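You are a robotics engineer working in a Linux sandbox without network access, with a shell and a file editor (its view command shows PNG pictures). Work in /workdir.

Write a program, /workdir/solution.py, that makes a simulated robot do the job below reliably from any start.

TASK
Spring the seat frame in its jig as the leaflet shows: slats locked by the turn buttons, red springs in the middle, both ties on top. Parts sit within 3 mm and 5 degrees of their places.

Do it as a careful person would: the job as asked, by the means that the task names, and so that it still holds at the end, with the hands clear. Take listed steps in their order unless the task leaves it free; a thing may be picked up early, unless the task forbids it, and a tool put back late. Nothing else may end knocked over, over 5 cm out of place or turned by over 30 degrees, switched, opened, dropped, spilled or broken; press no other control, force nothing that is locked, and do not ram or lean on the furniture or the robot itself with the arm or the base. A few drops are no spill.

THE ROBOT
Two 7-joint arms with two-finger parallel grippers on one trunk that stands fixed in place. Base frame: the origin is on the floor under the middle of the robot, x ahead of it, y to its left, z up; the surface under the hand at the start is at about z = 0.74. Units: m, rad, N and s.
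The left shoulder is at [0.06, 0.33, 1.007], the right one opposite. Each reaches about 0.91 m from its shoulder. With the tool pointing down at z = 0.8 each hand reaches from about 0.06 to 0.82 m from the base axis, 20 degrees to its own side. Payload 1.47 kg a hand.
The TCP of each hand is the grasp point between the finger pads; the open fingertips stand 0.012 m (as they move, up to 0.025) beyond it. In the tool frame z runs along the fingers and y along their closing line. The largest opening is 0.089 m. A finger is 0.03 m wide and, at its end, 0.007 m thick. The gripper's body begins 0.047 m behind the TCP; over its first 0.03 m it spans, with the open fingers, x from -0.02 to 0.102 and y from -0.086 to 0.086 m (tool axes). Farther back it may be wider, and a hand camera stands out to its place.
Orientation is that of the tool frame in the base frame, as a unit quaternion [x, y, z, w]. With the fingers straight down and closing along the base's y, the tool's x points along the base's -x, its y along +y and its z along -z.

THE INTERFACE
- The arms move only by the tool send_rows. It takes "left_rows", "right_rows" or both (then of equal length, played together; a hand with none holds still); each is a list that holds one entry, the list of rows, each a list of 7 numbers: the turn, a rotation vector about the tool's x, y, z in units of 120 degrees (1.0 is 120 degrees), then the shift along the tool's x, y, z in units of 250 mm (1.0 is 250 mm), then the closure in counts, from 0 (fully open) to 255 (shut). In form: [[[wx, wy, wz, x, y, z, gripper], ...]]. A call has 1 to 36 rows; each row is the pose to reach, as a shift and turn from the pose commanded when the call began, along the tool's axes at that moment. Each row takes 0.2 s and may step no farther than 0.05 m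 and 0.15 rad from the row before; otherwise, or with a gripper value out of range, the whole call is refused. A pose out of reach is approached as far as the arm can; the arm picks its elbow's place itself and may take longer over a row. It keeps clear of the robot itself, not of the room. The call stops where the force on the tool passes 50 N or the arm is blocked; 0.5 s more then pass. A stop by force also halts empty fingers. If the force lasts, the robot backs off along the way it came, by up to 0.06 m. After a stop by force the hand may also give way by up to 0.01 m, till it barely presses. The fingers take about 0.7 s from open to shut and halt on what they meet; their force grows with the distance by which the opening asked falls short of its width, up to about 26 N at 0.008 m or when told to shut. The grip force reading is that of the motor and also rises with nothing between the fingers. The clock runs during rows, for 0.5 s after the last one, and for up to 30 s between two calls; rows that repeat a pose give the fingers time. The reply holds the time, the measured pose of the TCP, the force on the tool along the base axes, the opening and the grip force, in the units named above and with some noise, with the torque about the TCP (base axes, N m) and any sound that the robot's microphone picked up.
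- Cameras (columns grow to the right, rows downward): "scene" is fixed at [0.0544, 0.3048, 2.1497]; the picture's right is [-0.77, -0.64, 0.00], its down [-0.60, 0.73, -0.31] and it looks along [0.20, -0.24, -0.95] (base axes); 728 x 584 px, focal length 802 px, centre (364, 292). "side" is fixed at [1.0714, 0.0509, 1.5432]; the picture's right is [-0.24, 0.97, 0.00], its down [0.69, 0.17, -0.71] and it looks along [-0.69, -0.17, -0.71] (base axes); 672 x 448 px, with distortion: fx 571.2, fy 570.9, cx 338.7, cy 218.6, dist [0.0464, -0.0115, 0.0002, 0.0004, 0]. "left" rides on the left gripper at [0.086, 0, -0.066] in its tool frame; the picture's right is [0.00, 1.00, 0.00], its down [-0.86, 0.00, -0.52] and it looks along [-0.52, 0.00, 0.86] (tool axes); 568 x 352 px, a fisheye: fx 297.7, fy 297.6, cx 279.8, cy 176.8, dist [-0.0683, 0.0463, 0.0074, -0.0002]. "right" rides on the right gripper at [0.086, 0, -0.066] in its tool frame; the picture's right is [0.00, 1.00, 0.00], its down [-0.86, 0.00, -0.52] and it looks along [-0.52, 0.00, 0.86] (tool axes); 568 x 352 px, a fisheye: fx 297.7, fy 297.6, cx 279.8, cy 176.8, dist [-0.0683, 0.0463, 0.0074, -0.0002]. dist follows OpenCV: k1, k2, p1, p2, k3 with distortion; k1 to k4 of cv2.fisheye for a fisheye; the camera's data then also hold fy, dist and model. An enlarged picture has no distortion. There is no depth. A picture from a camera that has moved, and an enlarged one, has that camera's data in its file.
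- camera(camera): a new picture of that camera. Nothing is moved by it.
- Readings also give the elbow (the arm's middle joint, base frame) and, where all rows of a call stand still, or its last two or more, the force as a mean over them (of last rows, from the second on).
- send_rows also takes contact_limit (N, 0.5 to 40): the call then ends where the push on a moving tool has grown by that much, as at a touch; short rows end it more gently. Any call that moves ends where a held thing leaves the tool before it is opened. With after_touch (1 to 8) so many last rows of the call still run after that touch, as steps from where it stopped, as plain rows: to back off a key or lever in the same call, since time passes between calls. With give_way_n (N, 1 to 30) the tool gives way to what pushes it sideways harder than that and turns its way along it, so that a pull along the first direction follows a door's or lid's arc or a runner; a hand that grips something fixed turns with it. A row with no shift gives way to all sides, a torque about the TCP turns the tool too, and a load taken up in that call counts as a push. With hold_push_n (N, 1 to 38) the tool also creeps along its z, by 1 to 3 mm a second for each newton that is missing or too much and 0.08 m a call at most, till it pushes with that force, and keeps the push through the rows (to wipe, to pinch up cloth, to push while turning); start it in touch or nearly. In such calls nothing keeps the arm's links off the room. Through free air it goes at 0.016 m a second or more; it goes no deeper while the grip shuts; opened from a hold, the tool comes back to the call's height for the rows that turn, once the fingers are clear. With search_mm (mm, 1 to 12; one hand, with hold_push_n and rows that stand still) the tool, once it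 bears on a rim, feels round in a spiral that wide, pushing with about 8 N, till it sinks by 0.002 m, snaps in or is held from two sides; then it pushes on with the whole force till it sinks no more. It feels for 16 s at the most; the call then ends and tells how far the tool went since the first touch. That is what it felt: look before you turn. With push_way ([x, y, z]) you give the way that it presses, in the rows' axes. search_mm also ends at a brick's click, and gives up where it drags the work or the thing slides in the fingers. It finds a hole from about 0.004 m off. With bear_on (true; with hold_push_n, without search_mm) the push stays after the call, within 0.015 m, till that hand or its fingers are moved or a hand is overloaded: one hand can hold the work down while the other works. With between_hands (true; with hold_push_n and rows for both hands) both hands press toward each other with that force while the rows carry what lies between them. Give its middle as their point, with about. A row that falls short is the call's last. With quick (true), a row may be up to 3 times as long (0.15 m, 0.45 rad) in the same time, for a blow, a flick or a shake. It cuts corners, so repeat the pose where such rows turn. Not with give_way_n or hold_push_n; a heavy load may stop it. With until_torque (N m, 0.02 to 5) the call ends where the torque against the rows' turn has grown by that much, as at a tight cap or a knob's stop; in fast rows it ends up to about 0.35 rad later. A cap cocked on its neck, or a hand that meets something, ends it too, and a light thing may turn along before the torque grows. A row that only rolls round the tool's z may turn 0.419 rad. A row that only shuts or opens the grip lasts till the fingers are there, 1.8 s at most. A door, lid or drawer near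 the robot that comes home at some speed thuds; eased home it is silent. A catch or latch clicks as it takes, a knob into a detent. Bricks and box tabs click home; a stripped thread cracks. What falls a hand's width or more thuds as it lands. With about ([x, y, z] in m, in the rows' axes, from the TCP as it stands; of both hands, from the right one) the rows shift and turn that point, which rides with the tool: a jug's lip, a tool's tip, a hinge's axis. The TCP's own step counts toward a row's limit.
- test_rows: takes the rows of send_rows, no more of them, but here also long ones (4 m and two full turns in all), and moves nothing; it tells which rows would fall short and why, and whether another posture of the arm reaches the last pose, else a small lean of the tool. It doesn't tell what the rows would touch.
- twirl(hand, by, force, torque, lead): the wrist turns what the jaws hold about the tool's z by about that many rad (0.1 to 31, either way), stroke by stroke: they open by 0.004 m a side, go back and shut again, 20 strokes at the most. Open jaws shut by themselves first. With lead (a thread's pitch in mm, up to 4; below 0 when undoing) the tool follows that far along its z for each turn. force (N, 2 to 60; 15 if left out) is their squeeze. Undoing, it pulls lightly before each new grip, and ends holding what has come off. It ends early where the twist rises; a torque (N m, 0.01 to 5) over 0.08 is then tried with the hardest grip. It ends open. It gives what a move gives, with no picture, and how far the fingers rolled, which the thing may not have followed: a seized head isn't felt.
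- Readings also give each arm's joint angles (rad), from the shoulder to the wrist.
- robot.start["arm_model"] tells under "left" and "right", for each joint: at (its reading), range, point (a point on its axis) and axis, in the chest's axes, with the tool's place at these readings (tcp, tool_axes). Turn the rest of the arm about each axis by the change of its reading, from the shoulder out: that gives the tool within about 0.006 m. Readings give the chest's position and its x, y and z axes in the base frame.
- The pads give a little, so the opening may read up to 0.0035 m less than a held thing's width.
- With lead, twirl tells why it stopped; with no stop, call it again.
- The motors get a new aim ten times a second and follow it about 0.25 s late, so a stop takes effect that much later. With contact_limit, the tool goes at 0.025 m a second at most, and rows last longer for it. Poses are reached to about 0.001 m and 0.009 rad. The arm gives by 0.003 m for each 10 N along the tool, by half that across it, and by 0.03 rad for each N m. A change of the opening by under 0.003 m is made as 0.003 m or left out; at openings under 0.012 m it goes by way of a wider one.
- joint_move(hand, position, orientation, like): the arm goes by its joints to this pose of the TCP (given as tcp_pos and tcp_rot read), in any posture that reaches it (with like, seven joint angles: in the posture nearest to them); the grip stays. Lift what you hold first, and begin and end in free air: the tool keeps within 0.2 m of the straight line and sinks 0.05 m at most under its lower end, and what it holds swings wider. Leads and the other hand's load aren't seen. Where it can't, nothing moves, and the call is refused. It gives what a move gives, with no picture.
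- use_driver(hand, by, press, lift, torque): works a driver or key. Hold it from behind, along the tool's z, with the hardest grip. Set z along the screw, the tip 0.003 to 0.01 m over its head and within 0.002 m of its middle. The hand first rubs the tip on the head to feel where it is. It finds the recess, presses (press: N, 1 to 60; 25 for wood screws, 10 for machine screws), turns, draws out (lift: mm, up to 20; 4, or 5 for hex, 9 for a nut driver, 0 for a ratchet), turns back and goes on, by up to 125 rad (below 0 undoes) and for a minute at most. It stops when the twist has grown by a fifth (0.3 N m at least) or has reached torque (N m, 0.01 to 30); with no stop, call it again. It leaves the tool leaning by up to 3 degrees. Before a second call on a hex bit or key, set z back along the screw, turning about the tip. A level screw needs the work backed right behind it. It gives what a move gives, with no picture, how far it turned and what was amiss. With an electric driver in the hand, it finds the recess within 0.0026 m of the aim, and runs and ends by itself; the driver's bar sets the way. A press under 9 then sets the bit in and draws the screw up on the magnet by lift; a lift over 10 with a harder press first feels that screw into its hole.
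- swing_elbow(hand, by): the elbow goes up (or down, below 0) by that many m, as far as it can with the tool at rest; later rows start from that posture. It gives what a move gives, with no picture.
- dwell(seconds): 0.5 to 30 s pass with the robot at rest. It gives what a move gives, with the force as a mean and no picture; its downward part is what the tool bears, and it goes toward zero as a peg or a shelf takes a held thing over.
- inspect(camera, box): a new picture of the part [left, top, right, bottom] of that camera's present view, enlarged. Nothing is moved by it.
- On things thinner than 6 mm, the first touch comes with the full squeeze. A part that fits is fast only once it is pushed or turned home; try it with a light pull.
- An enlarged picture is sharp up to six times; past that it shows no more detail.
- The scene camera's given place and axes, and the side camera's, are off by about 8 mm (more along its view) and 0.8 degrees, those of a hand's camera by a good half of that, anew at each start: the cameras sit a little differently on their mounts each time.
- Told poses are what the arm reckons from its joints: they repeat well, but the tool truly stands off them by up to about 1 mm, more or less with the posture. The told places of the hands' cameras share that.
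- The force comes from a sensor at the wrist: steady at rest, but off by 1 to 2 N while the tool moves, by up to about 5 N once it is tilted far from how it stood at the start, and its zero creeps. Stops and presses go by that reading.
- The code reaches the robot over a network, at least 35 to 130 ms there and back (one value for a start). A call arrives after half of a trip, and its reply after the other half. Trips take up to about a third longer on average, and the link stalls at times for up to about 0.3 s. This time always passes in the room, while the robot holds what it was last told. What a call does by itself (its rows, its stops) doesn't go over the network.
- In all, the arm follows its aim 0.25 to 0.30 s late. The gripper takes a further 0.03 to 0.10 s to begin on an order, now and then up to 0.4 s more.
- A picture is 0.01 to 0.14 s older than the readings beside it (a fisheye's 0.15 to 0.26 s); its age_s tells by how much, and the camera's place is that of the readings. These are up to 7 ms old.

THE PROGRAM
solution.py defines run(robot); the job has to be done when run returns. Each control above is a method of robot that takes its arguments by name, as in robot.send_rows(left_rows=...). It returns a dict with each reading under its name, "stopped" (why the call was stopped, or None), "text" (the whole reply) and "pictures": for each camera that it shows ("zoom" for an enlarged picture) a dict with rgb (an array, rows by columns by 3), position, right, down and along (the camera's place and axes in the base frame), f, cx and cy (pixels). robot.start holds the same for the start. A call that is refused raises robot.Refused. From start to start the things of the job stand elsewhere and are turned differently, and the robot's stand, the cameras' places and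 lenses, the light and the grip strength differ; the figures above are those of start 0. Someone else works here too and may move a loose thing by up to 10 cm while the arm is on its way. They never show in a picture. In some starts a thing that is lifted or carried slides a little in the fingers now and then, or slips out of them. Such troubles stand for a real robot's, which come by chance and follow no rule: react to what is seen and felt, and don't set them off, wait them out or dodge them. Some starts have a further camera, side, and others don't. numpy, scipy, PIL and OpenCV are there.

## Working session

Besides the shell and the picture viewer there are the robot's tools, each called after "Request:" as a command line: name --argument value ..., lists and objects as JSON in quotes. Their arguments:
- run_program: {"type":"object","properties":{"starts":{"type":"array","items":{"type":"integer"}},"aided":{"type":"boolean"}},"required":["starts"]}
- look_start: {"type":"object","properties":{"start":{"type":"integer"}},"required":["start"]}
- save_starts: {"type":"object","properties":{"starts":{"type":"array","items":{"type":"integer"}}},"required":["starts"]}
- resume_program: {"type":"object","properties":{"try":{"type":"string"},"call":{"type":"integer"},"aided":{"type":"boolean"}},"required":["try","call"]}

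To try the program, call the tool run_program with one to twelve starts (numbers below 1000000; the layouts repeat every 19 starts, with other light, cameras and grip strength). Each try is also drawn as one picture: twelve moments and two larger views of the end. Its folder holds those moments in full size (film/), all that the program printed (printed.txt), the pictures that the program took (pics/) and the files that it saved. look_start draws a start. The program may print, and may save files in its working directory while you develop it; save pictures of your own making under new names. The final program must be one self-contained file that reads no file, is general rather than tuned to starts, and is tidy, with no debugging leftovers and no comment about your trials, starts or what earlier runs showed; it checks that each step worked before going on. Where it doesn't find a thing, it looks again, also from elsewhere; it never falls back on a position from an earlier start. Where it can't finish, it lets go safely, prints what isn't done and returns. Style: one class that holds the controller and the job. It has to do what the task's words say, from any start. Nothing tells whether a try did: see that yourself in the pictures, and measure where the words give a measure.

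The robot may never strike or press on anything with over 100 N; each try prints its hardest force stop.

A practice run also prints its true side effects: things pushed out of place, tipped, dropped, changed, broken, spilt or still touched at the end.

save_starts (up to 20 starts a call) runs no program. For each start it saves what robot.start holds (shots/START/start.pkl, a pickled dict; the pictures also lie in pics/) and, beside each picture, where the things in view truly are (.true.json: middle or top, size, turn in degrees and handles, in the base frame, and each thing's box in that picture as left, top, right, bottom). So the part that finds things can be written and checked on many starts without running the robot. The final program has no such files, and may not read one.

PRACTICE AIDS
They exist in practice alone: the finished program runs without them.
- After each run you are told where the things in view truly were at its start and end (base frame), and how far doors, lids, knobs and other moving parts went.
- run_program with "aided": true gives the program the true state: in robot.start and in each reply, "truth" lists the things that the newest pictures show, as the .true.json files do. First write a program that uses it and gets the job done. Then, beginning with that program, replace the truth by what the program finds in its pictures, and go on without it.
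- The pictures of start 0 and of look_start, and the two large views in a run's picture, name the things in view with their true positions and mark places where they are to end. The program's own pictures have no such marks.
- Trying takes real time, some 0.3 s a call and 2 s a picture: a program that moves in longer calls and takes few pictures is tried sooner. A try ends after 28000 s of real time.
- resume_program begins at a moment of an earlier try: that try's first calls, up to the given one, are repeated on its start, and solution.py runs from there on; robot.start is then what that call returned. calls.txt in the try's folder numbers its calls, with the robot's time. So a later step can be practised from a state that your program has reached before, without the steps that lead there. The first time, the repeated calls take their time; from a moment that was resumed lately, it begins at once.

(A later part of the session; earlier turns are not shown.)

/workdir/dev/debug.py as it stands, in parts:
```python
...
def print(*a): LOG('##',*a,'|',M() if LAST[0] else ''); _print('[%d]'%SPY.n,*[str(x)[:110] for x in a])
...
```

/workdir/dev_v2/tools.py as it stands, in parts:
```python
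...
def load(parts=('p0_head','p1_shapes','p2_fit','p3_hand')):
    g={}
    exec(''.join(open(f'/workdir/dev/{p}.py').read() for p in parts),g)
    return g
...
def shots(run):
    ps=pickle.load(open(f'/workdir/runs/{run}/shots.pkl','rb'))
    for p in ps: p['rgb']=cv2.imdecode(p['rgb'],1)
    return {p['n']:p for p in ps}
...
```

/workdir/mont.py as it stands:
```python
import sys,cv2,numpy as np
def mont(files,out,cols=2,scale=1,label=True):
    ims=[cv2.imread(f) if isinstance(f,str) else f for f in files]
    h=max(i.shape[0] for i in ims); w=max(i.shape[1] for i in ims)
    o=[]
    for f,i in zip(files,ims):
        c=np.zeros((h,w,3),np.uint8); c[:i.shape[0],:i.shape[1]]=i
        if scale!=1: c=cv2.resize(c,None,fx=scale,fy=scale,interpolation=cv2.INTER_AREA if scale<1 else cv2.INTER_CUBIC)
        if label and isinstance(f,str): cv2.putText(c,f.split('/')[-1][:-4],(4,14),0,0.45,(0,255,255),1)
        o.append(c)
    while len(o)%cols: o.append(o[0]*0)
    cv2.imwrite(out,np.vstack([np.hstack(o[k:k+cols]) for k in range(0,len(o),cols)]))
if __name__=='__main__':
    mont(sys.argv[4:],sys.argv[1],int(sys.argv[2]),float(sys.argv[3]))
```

Request:
run_program --starts '[17,13,18,1]'

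```text
start 17: the program ran to its end; ended at 1223 s after 677 calls; force stops 0; side effects: none; picture: runs/016_start17/film.png
truly, at the start (base frame, m): steel spring slat middle [0.345, 0.135, 0.766], turned 0.0 degrees; steel spring slat middle [0.345, -0.095, 0.766], turned 0.0 degrees; steel spring slat middle [0.51, -0.205, 0.766], turned -90.0 degrees; steel spring slat middle [0.51, -0.285, 0.766], turned -90.0 degrees; blue coil spring middle [0.405, 0.245, 0.789], turned -90.0 degrees; blue coil spring middle [0.447, 0.33, 0.789], turned -50.0 degrees; red coil spring middle [0.365, 0.33, 0.789], turned -10.0 degrees; red coil spring middle [0.478, 0.245, 0.789], turned 30.0 degrees; red coil spring middle [0.551, 0.245, 0.789], turned 70.0 degrees; red coil spring middle [0.611, 0.33, 0.789], turned 110.0 degrees; blue coil spring middle [0.529, 0.33, 0.789], turned 150.0 degrees; blue coil spring middle [0.624, 0.245, 0.789], turned -170.0 degrees; spring tie middle [0.5, 0.416, 0.763], turned 0.0 degrees; spring tie middle [0.5, -0.37, 0.763], turned 0.0 degrees; front right turn button middle [0.424, -0.042, 0.791], turned to -0.0 degrees (shut 0.0, open 90.0); front left turn button middle [0.424, 0.082, 0.791], turned to -0.0 degrees (shut 0.0, open 90.0)
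truly, at the end (base frame, m): steel spring slat middle [0.516, 0.113, 0.788], turned 90.0 degrees; steel spring slat middle [0.516, 0.051, 0.788], turned 90.0 degrees; steel spring slat middle [0.515, -0.011, 0.788], turned -90.0 degrees; steel spring slat middle [0.515, -0.072, 0.788], turned -90.0 degrees; blue coil spring middle [0.473, -0.072, 0.823], turned -39.0 degrees; blue coil spring middle [0.474, 0.113, 0.823], turned -43.0 degrees; red coil spring middle [0.473, 0.052, 0.823], turned 50.0 degrees; red coil spring middle [0.474, -0.011, 0.823], turned 25.0 degrees; red coil spring middle [0.557, 0.051, 0.823], turned -73.0 degrees; red coil spring middle [0.557, -0.011, 0.823], turned 97.0 degrees; blue coil spring middle [0.559, 0.113, 0.823], turned 143.0 degrees; blue coil spring middle [0.41, 0.243, 0.777], turned -40.0 degrees; spring tie middle [0.5, 0.416, 0.763], turned 0.0 degrees; spring tie middle [0.5, -0.37, 0.763], turned 0.0 degrees
truly, parts that move: front right turn button turns from 0 (shut) to 90 (open) degrees: -0 at the start, -0 to 89.6 on the way, 89.6 at the end; front left turn button turns from 0 (shut) to 90 (open) degrees: -0 at the start, -0 to 89.5 on the way, 89.5 at the end; back left turn button turns from 0 (shut) to 90 (open) degrees: -0 at the start, -0 to 89.6 on the way, 89.6 at the end; back right turn button turns from 0 (shut) to 90 (open) degrees: 0 at the start, 0 to 89.8 on the way, 89.8 at the end
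[46] Setback: dropped on purpose
[196] Setback: dropped on purpose
[225] Setback: dropped on purpose
[293] Setback: the fingers did not get hold of a red spring
[307] Setback: the fingers did not get hold of a red spring
[321] Setback: the fingers did not get hold of a red spring
[347] Setback: the left arm fell short
[354] Setback: the left arm fell short
[361] Setback: the left arm fell short
[368] Setback: the left arm fell short
[375] Setback: the left arm fell short
[382] Setback: the left arm fell short
[459] Setback: dropped on purpose
[521] Setback: the fingers did not get hold of a blue spring
[537] Setback: the fingers did not get hold of a blue spring
[553] Setback: the fingers did not get hold of a blue spring
[569] Setback: the fingers did not get hold of a blue spring
[585] Setback: the fingers did not get hold of a blue spring
[601] Setback: the fingers did not get hold of a blue spring
[617] Setback: the fingers did not get hold of a blue spring
[633] Setback: the fingers did not get hold of a blue spring
[671] Setback: the left arm fell short
[672] Setback: the left arm fell short
[677] Not done: 1 x blue spring, 2 x tie

start 13: the program ran to its end; ended at 722 s after 383 calls; force stops 1, the hardest at 50 N; side effects: none; picture: runs/016_start13/film.png
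truly, at the start (base frame, m): steel spring slat middle [0.395, 0.085, 0.766], turned 0.0 degrees; steel spring slat middle [0.395, -0.145, 0.766], turned 0.0 degrees; steel spring slat middle [0.56, -0.255, 0.766], turned -90.0 degrees; steel spring slat middle [0.56, -0.335, 0.766], turned -90.0 degrees; blue coil spring middle [0.455, 0.195, 0.789], turned -90.0 degrees; blue coil spring middle [0.497, 0.28, 0.789], turned -50.0 degrees; red coil spring middle [0.415, 0.28, 0.789], turned -10.0 degrees; red coil spring middle [0.528, 0.195, 0.789], turned 30.0 degrees; red coil spring middle [0.601, 0.195, 0.789], turned 70.0 degrees; red coil spring middle [0.661, 0.28, 0.789], turned 110.0 degrees; blue coil spring middle [0.579, 0.28, 0.789], turned 150.0 degrees; blue coil spring middle [0.674, 0.195, 0.789], turned -170.0 degrees; spring tie middle [0.55, 0.366, 0.763], turned 0.0 degrees; spring tie middle [0.55, -0.42, 0.763], turned 0.0 degrees; front right turn button middle [0.474, -0.092, 0.791], turned to -0.0 degrees (shut 0.0, open 90.0); front left turn button middle [0.474, 0.032, 0.791], turned to -0.0 degrees (shut 0.0, open 90.0)
truly, at the end (base frame, m): steel spring slat middle [0.566, 0.064, 0.788], turned -90.0 degrees; steel spring slat middle [0.565, 0.002, 0.788], turned 90.0 degrees; steel spring slat middle [0.565, -0.06, 0.788], turned -90.0 degrees; steel spring slat middle [0.566, -0.122, 0.788], turned -90.0 degrees; blue coil spring middle [0.4, -0.13, 0.789], turned -166.0 degrees; blue coil spring middle [0.497, 0.28, 0.789], turned -50.0 degrees; red coil spring middle [0.524, 0.002, 0.823], turned -11.0 degrees; red coil spring middle [0.487, 0.202, 0.777], turned -80.0 degrees; red coil spring middle [0.608, -0.06,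 0.823], turned 76.0 degrees; red coil spring middle [0.738, 0.09, 0.765], turned 0.0 degrees; blue coil spring middle [0.579, 0.28, 0.789], turned 150.0 degrees; blue coil spring middle [0.646, 0.222, 0.789], turned -165.0 degrees; spring tie middle [0.55, 0.366, 0.763], turned 0.0 degrees; spring tie middle [0.55, -0.42, 0.763], turned 0.0 degrees
truly, parts that move: front right turn button turns from 0 (shut) to 90 (open) degrees: -0 at the start, -0 to 89.7 on the way, 89.7 at the end; front left turn button turns from 0 (shut) to 90 (open) degrees: -0 at the start, -0 to 89.8 on the way, 89.8 at the end; back left turn button turns from 0 (shut) to 90 (open) degrees: -0 at the start, -0 to 89.9 on the way, 89.9 at the end; back right turn button turns from 0 (shut) to 90 (open) degrees: 0 at the start, 0 to 89.9 on the way, 89.9 at the end; yellow air stapler magazine slide slides from 0 (shut) to 110 (open) mm: 0 at the start, 0 to 0 on the way, 0 at the end
[46] Setback: dropped on purpose
[190] Setback: dropped on purpose
[220] Setback: dropped on purpose
[242] Setback: the left arm fell short
[243] Setback: stopped in row 2 (left hand): the force on the tool passed its limit at 50 N (the readings are from a
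[259] Setback: the fingers did not get hold of a red spring
[285] Setback: a red spring is not where it was expected
[300] Setback: the fingers did not get hold of a red spring
[316] Setback: the fingers did not get hold of a red spring
[332] Setback: the fingers did not get hold of a red spring
[348] Setback: the fingers did not get hold of a red spring
[364] Setback: the fingers did not get hold of a red spring
[380] Setback: the fingers did not get hold of a red spring
[383] Not done: 2 x red spring, 4 x blue spring, 2 x tie

start 18: the program ran to its end; ended at 417 s after 230 calls; force stops 0; side effects: none; picture: runs/016_start18/film.png
truly, at the start (base frame, m): steel spring slat middle [0.395, 0.035, 0.766], turned 0.0 degrees; steel spring slat middle [0.395, -0.195, 0.766], turned 0.0 degrees; steel spring slat middle [0.56, -0.305, 0.766], turned -90.0 degrees; steel spring slat middle [0.56, -0.385, 0.766], turned -90.0 degrees; blue coil spring middle [0.455, 0.145, 0.789], turned -90.0 degrees; blue coil spring middle [0.497, 0.23, 0.789], turned -50.0 degrees; red coil spring middle [0.415, 0.23, 0.789], turned -10.0 degrees; red coil spring middle [0.528, 0.145, 0.789], turned 30.0 degrees; red coil spring middle [0.601, 0.145, 0.789], turned 70.0 degrees; red coil spring middle [0.661, 0.23, 0.789], turned 110.0 degrees; blue coil spring middle [0.579, 0.23, 0.789], turned 150.0 degrees; blue coil spring middle [0.674, 0.145, 0.789], turned -170.0 degrees; spring tie middle [0.55, 0.316, 0.763], turned 0.0 degrees; spring tie middle [0.55, -0.47, 0.763], turned 0.0 degrees; front right turn button middle [0.474, -0.142, 0.791], turned to -0.0 degrees (shut 0.0, open 90.0); front left turn button middle [0.474, -0.018, 0.791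], turned to -0.0 degrees (shut 0.0, open 90.0)
truly, at the end (base frame, m): steel spring slat middle [0.566, 0.013, 0.788], turned -90.0 degrees; steel spring slat middle [0.566, -0.049, 0.779], turned 90.0 degrees; steel spring slat middle [0.56, -0.28, 0.765], turned -91.0 degrees; steel spring slat middle [0.56, -0.385, 0.766], turned -90.0 degrees; blue coil spring middle [0.455, 0.145, 0.789], turned -90.0 degrees; blue coil spring middle [0.497, 0.23, 0.789], turned -50.0 degrees; red coil spring middle [0.415, 0.23, 0.789], turned -10.0 degrees; red coil spring middle [0.528, 0.145, 0.789], turned 30.0 degrees; red coil spring middle [0.601, 0.145, 0.789], turned 70.0 degrees; red coil spring middle [0.661, 0.23, 0.789], turned 110.0 degrees; blue coil spring middle [0.579, 0.23, 0.789], turned 150.0 degrees; blue coil spring middle [0.674, 0.145, 0.789], turned -170.0 degrees; spring tie middle [0.55, 0.316, 0.763], turned 0.0 degrees; spring tie middle [0.55, -0.47, 0.763], turned 0.0 degrees; yellow air stapler hose coupler middle [0.306, 0.882, 0.762], turned -82.0 degrees; yellow air stapler magazine slide middle [0.415, 0.818, 0.762], slid to 0.0 (shut 0.0, open 0.11)
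truly, parts that move: front right turn button turns from 0 (shut) to 90 (open) degrees: -0 at the start, -0 to -0 on the way, 0 at the end; front left turn button turns from 0 (shut) to 90 (open) degrees: -0 at the start, -0 to -0 on the way, 0 at the end; yellow air stapler magazine slide slides from 0 (shut) to 110 (open) mm: 0 at the start, 0 to 0 on the way, 0 at the end; back left turn button turns from 0 (shut) to 90 (open) degrees: 0 at the start, 0 to 0 on the way, 0 at the end; back right turn button turns from 0 (shut) to 90 (open) degrees: 0 at the start, 0 to 0 on the way, 0 at the end
[46] Setback: dropped on purpose
[98] Setback: a slat slipped out of the fingers
[112] Setback: the fingers did not get hold of a slat
[126] Setback: the fingers did not get hold of a slat
[140] Setback: the fingers did not get hold of a slat
[154] Setback: the fingers did not get hold of a slat
[168] Setback: the fingers did not get hold of a slat
[182] Setback: the fingers did not get hold of a slat
[197] Setback: the fingers did not get hold of a slat
[212] Setback: the fingers did not get hold of a slat
[227] Setback: the fingers did not get hold of a slat
[230] Not done: 2 x slat, 4 x turn button, 4 x red spring, 4 x blue spring, 2 x tie

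start 1: the program ran to its end; ended at 1228 s after 667 calls; force stops 0; side effects: ss spring is still touched; picture: runs/016_start1/film.png
truly, at the start (base frame, m): steel spring slat middle [0.445, 0.135, 0.766], turned 0.0 degrees; steel spring slat middle [0.445, -0.095, 0.766], turned 0.0 degrees; steel spring slat middle [0.61, -0.205, 0.766], turned -90.0 degrees; steel spring slat middle [0.61, -0.285, 0.766], turned -90.0 degrees; blue coil spring middle [0.505, 0.245, 0.789], turned -90.0 degrees; blue coil spring middle [0.547, 0.33, 0.789], turned -50.0 degrees; red coil spring middle [0.465, 0.33, 0.789], turned -10.0 degrees; red coil spring middle [0.578, 0.245, 0.789], turned 30.0 degrees; red coil spring middle [0.651, 0.245, 0.789], turned 70.0 degrees; red coil spring middle [0.711, 0.33, 0.789], turned 110.0 degrees; blue coil spring middle [0.629, 0.33, 0.789], turned 150.0 degrees; blue coil spring middle [0.724, 0.245, 0.789], turned -170.0 degrees; spring tie middle [0.6, 0.416, 0.763], turned 0.0 degrees; spring tie middle [0.611, -0.394, 0.763], turned -10.0 degrees; front right turn button middle [0.524, -0.042, 0.791], turned to 0.0 degrees (shut 0.0, open 90.0); front left turn button middle [0.524, 0.082, 0.791], turned to 0.0 degrees (shut 0.0, open 90.0)
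truly, at the end (base frame, m): steel spring slat middle [0.614, 0.112, 0.788], turned 90.0 degrees; steel spring slat middle [0.615, 0.05, 0.788], turned -90.0 degrees; steel spring slat middle [0.615, -0.012, 0.788], turned -90.0 degrees; steel spring slat middle [0.616, -0.075, 0.788], turned -90.0 degrees; blue coil spring middle [0.131, -0.618, 1.154], turned -85.0 degrees; blue coil spring middle [0.639, -0.253, 0.777], turned -159.0 degrees; red coil spring middle [0.573, 0.049, 0.823], turned -10.0 degrees; red coil spring middle [0.572, -0.012, 0.823], turned 76.0 degrees; red coil spring middle [0.656, -0.012, 0.823], turned 67.0 degrees; red coil spring middle [0.656, 0.05, 0.823], turned 48.0 degrees; blue coil spring middle [0.572, 0.111, 0.823], turned 153.0 degrees; blue coil spring middle [0.656, 0.111, 0.823], turned 129.0 degrees; spring tie middle [0.599, 0.413, 0.763], turned 0.0 degrees; spring tie middle [0.611, -0.396, 0.763], turned -8.0 degrees
truly, parts that move: front right turn button turns from 0 (shut) to 90 (open) degrees: 0 at the start, 0 to 90 on the way, 90 at the end; front left turn button turns from 0 (shut) to 90 (open) degrees: 0 at the start, 0 to 90 on the way, 90 at the end; back left turn button turns from 0 (shut) to 90 (open) degrees: 0 at the start, 0 to 90 on the way, 90 at the end; back right turn button turns from 0 (shut) to 90 (open) degrees: 0 at the start, 0 to 89.8 on the way, 89.8 at the end
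[46] Setback: dropped on purpose
[200] Setback: dropped on purpose
[230] Setback: dropped on purpose
[401] Setback: dropped on purpose
[471] Setback: the fingers did not get hold of a blue spring
[472] Setback: the right arm fell short
[510] Setback: the fingers did not get hold of a blue spring
[511] Setback: the right arm fell short
[549] Setback: the fingers did not get hold of a blue spring
[587] Setback: the fingers did not get hold of a blue spring
[588] Setback: the right arm fell short
[626] Setback: the fingers did not get hold of a blue spring
[664] Setback: the fingers did not get hold of a blue spring
[665] Setback: the right arm fell short
[667] Not done: 2 x blue spring, 2 x tie
```

```bash
cd /workdir; cat > dev/ev.sh <<'E'
#!/bin/sh
# ev.sh RUN FROM TO
awk -v a=$2 -v b=$3 '{n=substr($1,2)+0} n>=a && n<=b' /workdir/runs/$1/log.txt | grep -v "  frame\|settle" | sed -E 's/survey ([a-z ]+) missing (\[[^]]*\]).*/survey \2/; s/ j7.*//; s/ [0-9]+s\]/]/; s/ \| .*//; s/ moved \[[^]]*\]//; s/ F \[.*//; s/ spring//' | cut -c1-125
E
chmod +x dev/ev.sh; dev/ev.sh 016_start18 80 142; sed -n '96,100p' runs/016_start18/calls.txt | cut -c1-200;  echo; dev/ev.sh 016_start17 226 356;  dev/ev.sh 016_start17 510 540; dev/ev.sh 016_start17 634 680
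```

```text
[81]   load True 0.84 0.84 seen 0.49
[83]   approach False [-0.0 -0.2 1.7 3.1 0.3 -2.3]
[88]   locate (0.5 92.9 -0.4 y-0.3 t0.4) 0.96 0.96 seen 0.94
[88]   released (0.2 92.9 -0.5 y-0.3 t0.4)
[88] PICK right slat (-5.3 -225.4 -22.9 y-0.2 t1.5)  pitch 1
[94]   locate (-4.8 -225.3 -21.9 y0.1 t0.8) 0.91 0.91 seen 1.00
[96]   approach False [0.2 -0.5 0.8 1.6 -3.6 4.1]
[97]   gripped w 0.028 held [0.5 0.0 18.5]
[97]  install (0.0 -31.0 0.0 y0.0 t0.0)
[98] STOP stopped in row 6 (right hand): the held thing left the tool; the commanded pose is now the measured one
[98] ## Setback: a slat slipped out of the fingers
[104] survey [0, 0, 0, 0]
[104] PICK right slat (-4.8 -201.4 -21.1 y-1.0 t16.9)  pitch 17
[107]   locate (-4.7 -201.9 -23.1 y-0.9 t17.4) 0.85 0.85 seen 0.98
[109]   approach True [-0.5 0.2 33.3 2.2 4.2 -1.7]
[112] ## Setback: the fingers did not get hold of a slat
[118] survey [0, 0, 0, 0]
[118] PICK right slat (-4.7 -201.9 -23.1 y-0.9 t17.4)  pitch 17
[121]   locate (-4.9 -202.0 -22.9 y-0.9 t16.9) 0.86 0.86 seen 0.98
[123]   approach True [-0.6 0.0 32.7 -1.3 2.1 -2.3]
[126] ## Setback: the fingers did not get hold of a slat
[132] survey [0, 0, 0, 0]
[132] PICK right slat (-4.9 -202.0 -22.9 y-0.9 t16.9)  pitch 17
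[135]   locate (-4.7 -202.0 -22.9 y-0.9 t17.4) 0.85 0.84 seen 0.98
[137]   approach True [0.1 0.7 32.8 -3.8 1.1 -2.3]
[140] ## Setback: the fingers did not get hold of a slat
96 212.9 s send_rows
97 214.1 s send_rows
98 216.0 s send_rows
99 221.1 s send_rows
100 221.9 s joint_move

[231] survey [0, 0, 0, 0]
[231] PICK left red (-150.0 309.9 5.9 y-7.4 t0.3)  pitch 0
[234]   locate (-150.4 310.0 6.3 y-9.0 t0.3) 0.79 0.79 seen 1.00
[236]   approach False [-0.7 -0.2 -0.3 -1.1 3.6 -3.2]
[237]   gripped w 0.052 held [-0.6 0.0 41.4]
[237]  install (-42.0 31.0 40.5 y0.0 t0.0)
[240]   load True 0.86 0.84 seen 0.90
[242]   approach False [0.3 -0.6 1.6 5.5 -1.5 0.1]
[247]   locate (-41.7 31.5 39.9 y50.6 t0.2) 0.79 0.79 seen 1.00
[247]   released (-41.9 31.1 40.0 y50.9 t0.1)
[247] PICK left red (69.3 152.0 15.7 y-10.5 t89.1)  pitch 45
[250]   locate (69.7 152.6 19.0 y-9.7 t88.6) 0.90 0.89 seen 1.00
[252]   approach True [-1.1 0.1 6.4 3.0 -1.6 2.9]
[254]   gripped w 0.0511 held [25.5 0.0 41.1]
[254]  aside (-165.0 110.0 7.5 y0.0 t0.0) slant 46
[257]   load True 0.86 0.86 seen 0.92
[259]   approach True [0.9 0.1 2.3 -1.5 3.0 1.9]
[267] survey [0, 0, 0, 0]
[267] PICK right red (-159.5 128.5 4.3 y99.7 t0.3)  pitch 0
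[270]   locate (-159.1 129.2 7.0 y101.3 t0.3) 0.75 0.75 seen 1.00
[272]   approach False [-0.3 0.7 0.2 -0.2 3.5 -2.7]
[273]   gripped w 0.052 held [-0.2 -0.0 42.1]
[273]  install (42.0 -31.0 40.5 y0.0 t0.0)
[276]   load True 0.72 0.71 seen 0.93
[278]   approach False [-0.1 -0.0 1.7 1.0 1.0 -0.0]
[283]   locate (42.6 -30.9 40.3 y100.1 t0.3) 0.73 0.72 seen 1.00
[283]   released (42.6 -31.1 40.5 y100.3 t0.3)
[283] PICK left red (52.9 235.4 -10.0 y24.6 t89.8)  pitch 0
[288]   locate (53.4 235.4 -5.3 y25.2 t89.4) 0.69 0.69 seen 1.00
[290]   approach True [0.1 -0.6 36.7 2.6 0.6 -1.4]
[293] ## Setback: the fingers did not get hold of a red
[299]   forgot blue (109.0 225.1 8.3 y-166.4 t0.6) 0.25/0.5
[299] survey [0, 0, 0, 0]
[299] PICK left red (53.4 235.4 -5.3 y25.2 t89.4)  pitch 0
[302]   locate (53.2 235.2 -5.6 y23.5 t89.9) 0.71 0.70 seen 1.00
[304]   approach True [0.1 -0.0 27.1 -1.8 1.1 1.2]
[307] ## Setback: the fingers did not get hold of a red
[313]   forgot blue (113.9 222.6 10.5 y-159.8 t0.8) 0.14/0.3
[313] survey [0, 0, 0, 0]
[313] PICK left red (53.2 235.2 -5.6 y23.5 t89.9)  pitch 0
[316]   locate (53.3 235.2 -5.9 y23.8 t89.8) 0.73 0.72 seen 1.00
[318]   approach True [0.3 -0.3 24.9 -0.2 0.0 -0.9]
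[321] ## Setback: the fingers did not get hold of a red
[327]   forgot blue (118.9 213.5 8.0 y-150.4 t0.5) 0.06/1.4
[327] survey [0, 0, 0, 0]
[327] PICK left red (53.3 235.2 -5.9 y23.8 t89.8)  pitch 0
[330]   locate (52.9 235.7 -6.1 y23.9 t89.8) 0.92 0.91 seen 1.00
[332]   approach False [0.4 0.1 0.8 0.7 -2.8 -4.2]
[333]   gripped w 0.0524 held [36.2 0.0 5.3]
[333]  aside (-165.0 110.0 7.5 y0.0 t0.0) slant 90
[336]   load True 0.84 0.41 seen 0.87
[338]   approach True [0.1 -0.2 1.1 -4.7 -1.2 2.9]
[346] survey [0, 0, 0, 0]
[346] PICK left red (-166.0 108.5 -10.3 y48.9 t89.7)  pitch 45
[347] ## Setback: the left arm fell short
[353] survey [0, 0, 0, 0]
[353] PICK left red (-166.0 108.5 -10.3 y48.9 t89.7)  pitch 45
[354] ## Setback: the left arm fell short
[513]   locate (-41.6 92.8 39.7 y-42.9 t0.2) 0.76 0.76 seen 1.00
[513]   released (-42.3 92.3 39.9 y-42.6 t0.1)
[513] PICK left blue (171.9 182.4 -2.7 y157.7 t50.1)  pitch 0
[516]   locate (170.6 182.6 0.4 y155.9 t49.8) 0.65 0.62 seen 1.00
[518]   approach True [-0.6 0.2 41.6 2.7 -5.6 3.3]
[521] ## Setback: the fingers did not get hold of a blue
[528] survey [0, 0, 0, 0]
[528] PICK left blue (170.6 182.6 0.4 y155.9 t49.8)  pitch 0
[532]   locate (171.3 178.5 -0.1 y171.8 t49.0) 0.66 0.65 seen 1.00
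[534]   approach True [-1.3 0.1 40.1 -1.1 -10.0 7.5]
[537] ## Setback: the fingers did not get hold of a blue
[640] survey [0, 0, 0, 0]
[640] PICK left blue (176.4 179.6 -2.3 y154.6 t56.5)  pitch 0
[644]   locate (178.5 179.5 -1.8 y157.4 t57.9) 0.79 0.79 seen 1.00
[646]   approach True [0.4 0.4 10.5 -8.0 -0.9 -0.3]
[648]   gripped w 0.0524 held [30.8 -0.0 38.5]
[648]  aside (-75.0 230.0 7.5 y0.0 t0.0) slant 58
[652]   load True 0.79 0.79 seen 0.94
[654]   approach False [0.2 0.0 0.1 1.0 -3.2 -1.8]
[663] survey [0, 0, 0, 0]
[663] PICK left blue (-75.1 230.5 -10.0 y-81.7 t89.5)  pitch 45
[666]   locate (-74.1 230.9 -5.9 y-81.0 t89.7) 0.89 0.88 seen 1.00
[668]   approach False [-0.3 -0.4 0.1 3.2 0.6 2.5]
[669]   gripped w 0.0524 held [25.0 -0.0 31.5]
[669]  aside (-105.0 230.0 7.5 y0.0 t0.0) slant 45
[671] ## Setback: the left arm fell short
[671]  aside (-105.0 230.0 7.5 y0.0 t0.0) slant 45
[672] ## Setback: the left arm fell short
[673]   approach True [-16.3 3.9 113.0 -6.5 -9.8 2.4]
[677] ## Not done: 1 x blue, 2 x tie
[677] cpu 93
```

```bash
cd /workdir; dev/ev.sh 016_start13 221 335 | grep -v "load\|released\|install"; echo; dev/ev.sh 016_start1 402 512 | grep -v "load\|released\|install"; cd dev; cat > v11.py <<'E'
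from tools import *
A=shots('016_start18'); B=shots('016_start17'); C=shots('016_start13'); D=shots('016_start1')
def near(S,n,cam=None): return S[min((k for k in S if cam is None or S[k]['cam']==cam),key=lambda k:abs(k-n))]['rgb']
ims=[A[107]['rgb'],B[288]['rgb'],B[516]['rgb'],near(C,240),near(C,295),near(D,466)]
ims=[cv2.resize(i,(420,420)) for i in ims]
cv2.imwrite('/workdir/v/t1.png',np.vstack([np.hstack(ims[:3]),np.hstack(ims[3:])])[:,:,::-1])
E
python3 v11.py
```

```text
[226] survey [0, 0, 0, 0]
[226] PICK left red (-149.8 310.2 6.1 y-8.7 t0.1)  pitch 0
[229]   locate (-150.1 310.1 6.6 y-9.3 t0.3) 0.81 0.81 seen 1.00
[231]   approach False [-0.6 0.3 0.5 0.7 0.8 -3.8]
[232]   gripped w 0.052 held [-0.9 0.0 42.4]
[237]   approach True [0.0 -0.4 1.7 3.6 -0.3 0.0]
[241]   locate (-41.2 31.9 40.1 y-8.6 t0.1) 0.82 0.82 seen 1.00
[241] PICK left red (164.4 119.3 -13.8 y-176.7 t88.3)  pitch 45
[242] ## Setback: the left arm fell short
[243] STOP stopped in row 2 (left hand): the force on the tool passed its limit at 50 N (the readings are from after the stop
[243] ## Setback: stopped in row 2 (left hand): the force on the tool passed its limit at 50 N (the readings are from after t
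[250]   forgot blue (110.3 226.0 4.1 y-168.5 t0.2) 0.09/4.0
[250] survey [0, 0, 0, 0]
[250] PICK left red (164.4 119.3 -13.8 y-176.7 t88.3)  pitch 45
[254]   locate (165.6 119.7 -16.6 y-0.3 t89.8) 0.96 0.96 seen 1.00
[256]   approach True [0.3 -0.0 39.2 -4.0 2.3 3.5]
[259] ## Setback: the fingers did not get hold of a red
[266]   forgot red (165.6 119.7 -16.6 y-0.3 t89.8) 0.85/5.5
[266] survey [0, 0, 0, 0]
[266] PICK left blue (-111.7 232.8 5.9 y-86.0 t0.1) CLEARING pitch 0
[269]   locate (-111.9 232.4 6.9 y-91.5 t0.1) 0.86 0.85 seen 1.00
[271]   approach False [-0.4 0.2 -0.0 2.0 6.3 -2.2]
[272]   gripped w 0.0508 held [-0.1 -0.0 41.8]
[272]  aside (-165.0 -100.0 7.5 y0.0 t0.0) slant 0
[278]   approach True [-0.3 0.3 2.5 2.1 -0.0 5.4]
[282]   locate (-165.3 -99.5 7.2 y-163.0 t0.1) 0.86 0.86 seen 1.00
[282] PICK left red (-68.1 197.6 -7.2 y-84.3 t85.9)  pitch 45
[285] ## Setback: a red is not where it was expected
[291] survey [0, 0, 0, 0]
[291] PICK left red (172.8 120.9 -17.5 y0.5 t89.8)  pitch 45
[295]   locate (172.7 119.9 -17.5 y-0.1 t89.6) 0.96 0.96 seen 1.00
[297]   approach True [0.6 0.0 38.2 -4.3 -2.7 3.8]
[300] ## Setback: the fingers did not get hold of a red
[307] survey [0, 0, 0, 0]
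[307] PICK left red (172.7 119.9 -17.5 y-0.1 t89.6)  pitch 45
[311]   locate (172.9 119.9 -17.6 y0.0 t89.7) 0.96 0.96 seen 1.00
[313]   approach True [-0.2 0.0 36.9 -5.2 -4.1 -5.5]
[316] ## Setback: the fingers did not get hold of a red
[323] survey [0, 0, 0, 0]
[323] PICK left red (172.9 119.9 -17.6 y0.0 t89.7)  pitch 45
[327]   locate (172.6 120.0 -17.5 y0.1 t89.7) 0.95 0.95 seen 1.00
[329]   approach True [-0.9 0.2 32.7 -0.3 -5.9 -5.6]
[332] ## Setback: the fingers did not get hold of a red

[407] survey [0, 0, 0, 0]
[407] PICK right blue (-162.7 131.8 6.8 y-90.4 t0.2)  pitch 0
[410]   locate (-164.4 130.1 6.9 y-91.0 t0.2) 0.77 0.77 seen 1.00
[412]   approach False [0.2 0.3 0.3 1.0 1.5 -2.0]
[413]   gripped w 0.0524 held [0.0 0.0 42.2]
[418]   approach False [0.5 0.4 1.7 -1.7 -1.9 -1.7]
[423]   locate (-42.2 -93.3 40.0 y-146.9 t0.2) 0.79 0.78 seen 1.00
[423] PICK left blue (54.4 227.8 4.6 y-173.9 t0.3)  pitch 0
[428]   locate (52.8 227.1 5.6 y-172.5 t0.2) 0.78 0.78 seen 1.00
[430]   approach False [-0.1 -0.1 -0.1 0.9 6.6 2.8]
[431]   gripped w 0.0516 held [0.2 0.0 41.8]
[438]   approach True [-0.6 -0.3 1.5 4.1 -3.3 1.0]
[442]   locate (40.1 91.6 38.7 y132.5 t0.1) 0.74 0.74 seen 1.00
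[442] PICK left blue (5.1 312.9 6.0 y145.1 t0.4)  pitch 0
[445]   locate (4.6 312.5 6.4 y149.1 t0.3) 0.74 0.74 seen 1.00
[447]   approach False [-0.1 0.4 -0.4 -0.4 -2.3 -2.8]
[448]   gripped w 0.0508 held [-0.3 -0.0 41.6]
[456]   approach False [-0.3 -0.4 1.8 -5.0 -2.7 -0.0]
[461]   locate (-43.3 92.1 38.9 y156.0 t0.1) 0.73 0.73 seen 1.00
[461] PICK right blue (26.0 -273.2 -10.7 y20.9 t89.7)  pitch 45
[466]   locate (24.5 -272.4 -5.2 y21.0 t89.8) 0.97 0.97 seen 1.00
[468]   approach True [-0.2 4.8 50.5 -14.4 67.7 0.6]
[471] ## Setback: the fingers did not get hold of a blue
[472] ## Setback: the right arm fell short
[478]   forgot blue (-42.1 -92.3 40.0 y-147.2 t0.2) 0.09/1.0
[502] survey [0, 0, 1, 0]
[502] PICK right blue (24.5 -272.4 -5.2 y21.0 t89.8)  pitch 45
[505]   locate (24.4 -272.2 -5.2 y21.0 t89.8) 0.97 0.97 seen 1.00
[507]   approach True [1.4 3.3 50.8 -14.6 52.1 7.9]
[510] ## Setback: the fingers did not get hold of a blue
[511] ## Setback: the right arm fell short
```

View /workdir/v/t1.png

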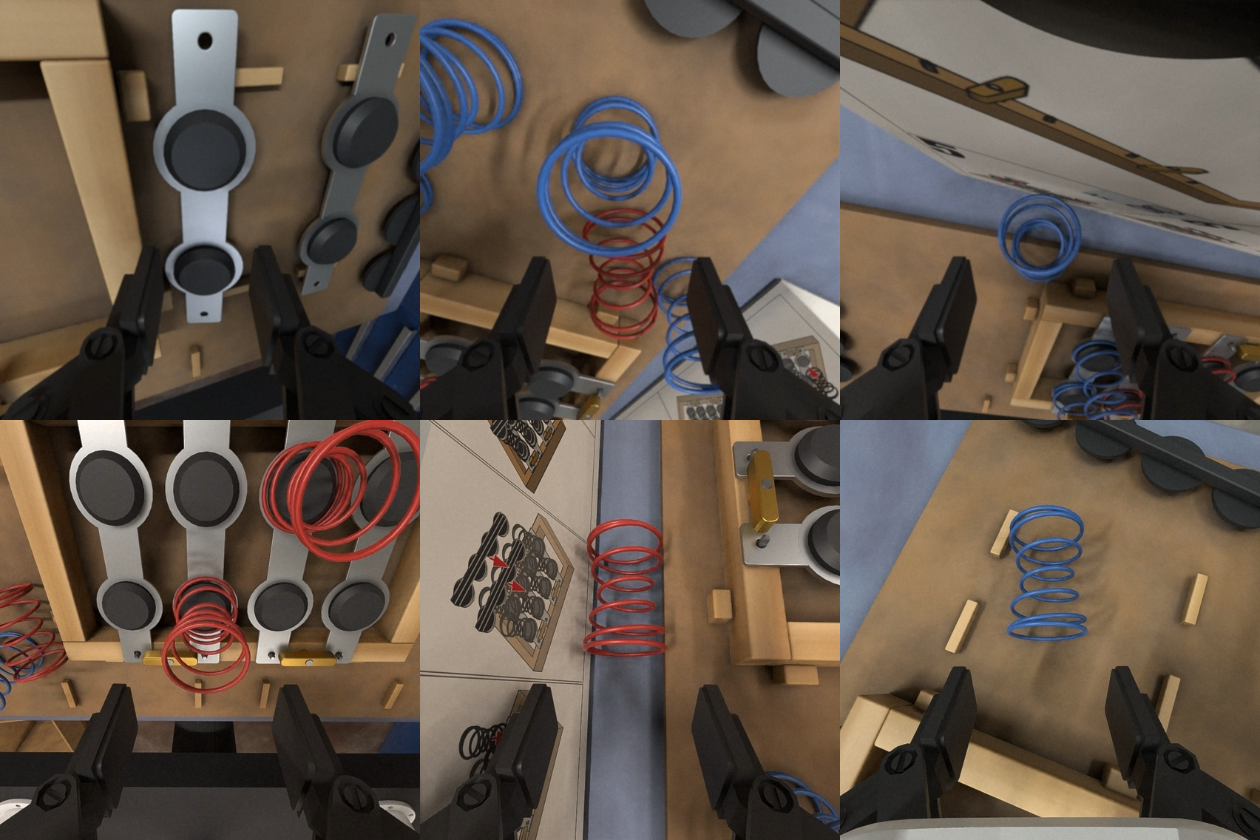

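```bash
cd /workdir; ls runs/016_start1/film; python3 - <<'E'
import cv2,glob,numpy as np
fs=sorted(glob.glob('/workdir/runs/016_start1/film/*.png'))
im=[cv2.imread(f) for f in fs]; print(im[0].shape)
a=cv2.imread('/workdir/start0/pics/000_side.png'); print(a.shape)
o=np.vstack([np.hstack([cv2.resize(i,(640,480)) for i in (im[9],im[10])]),np.hstack([cv2.resize(i,(640,480)) for i in (im[8],a)])])
cv2.imwrite('/workdir/v/t2.png',o)
E
python3 - <<'E'
import pickle
s=pickle.load(open('/workdir/shots/0/start.pkl','rb'))
for j in s['arm_model']['left']['joints'] if 'joints' in s['arm_model']['left'] else s['arm_model']['left'].items(): print(j)
E
```

```text
00_0s.png
01_34s.png
02_71s.png
03_145s.png
04_204s.png
05_288s.png
06_404s.png
07_570s.png
08_790s.png
09_928s.png
10_1091s.png
11_1228s.png
(400, 640, 3)
(448, 672, 3)
('at', [0.61872, -0.30508, -0.39444, 2.1588, -0.12165, 1.26798, -2.86443])
('range', [[-3.05433, 3.05433], [-2.02458, 2.05949], [-3.05433, 3.05433], [-0.05236, 3.15905], [-3.05433, 3.05433], [-1.65806, 3.10669], [-3.05433, 3.05433]])
('point', [[0.06, 0.33, 0.0], [0.06, 0.33, 0.0], [-0.0117, 0.381, 0.2795], [0.0377, 0.3707, 0.294], [0.3768, 0.2839, 0.2652], [0.3768, 0.2839, 0.2652], [0.4498, 0.2632, 0.1682]])
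('axis', [[0.0, 0.0, -1.0], [0.5801, 0.8146, 0.0], [0.2446, -0.1742, -0.9538], [0.2369, 0.9647, -0.1154], [-0.918, 0.2612, 0.2985], [0.2738, 0.9618, 0.0005], [0.0002, -0.0005, 1.0]])
('slides', [False, False, False, False, False, False, False])
('tcp', [0.4498, 0.2633, 0.0184])
('tool_axes', [[-1.0, 0.0002, 0.0002], [0.0002, 1.0, 0.0005], [-0.0002, 0.0005, -1.0]])
```

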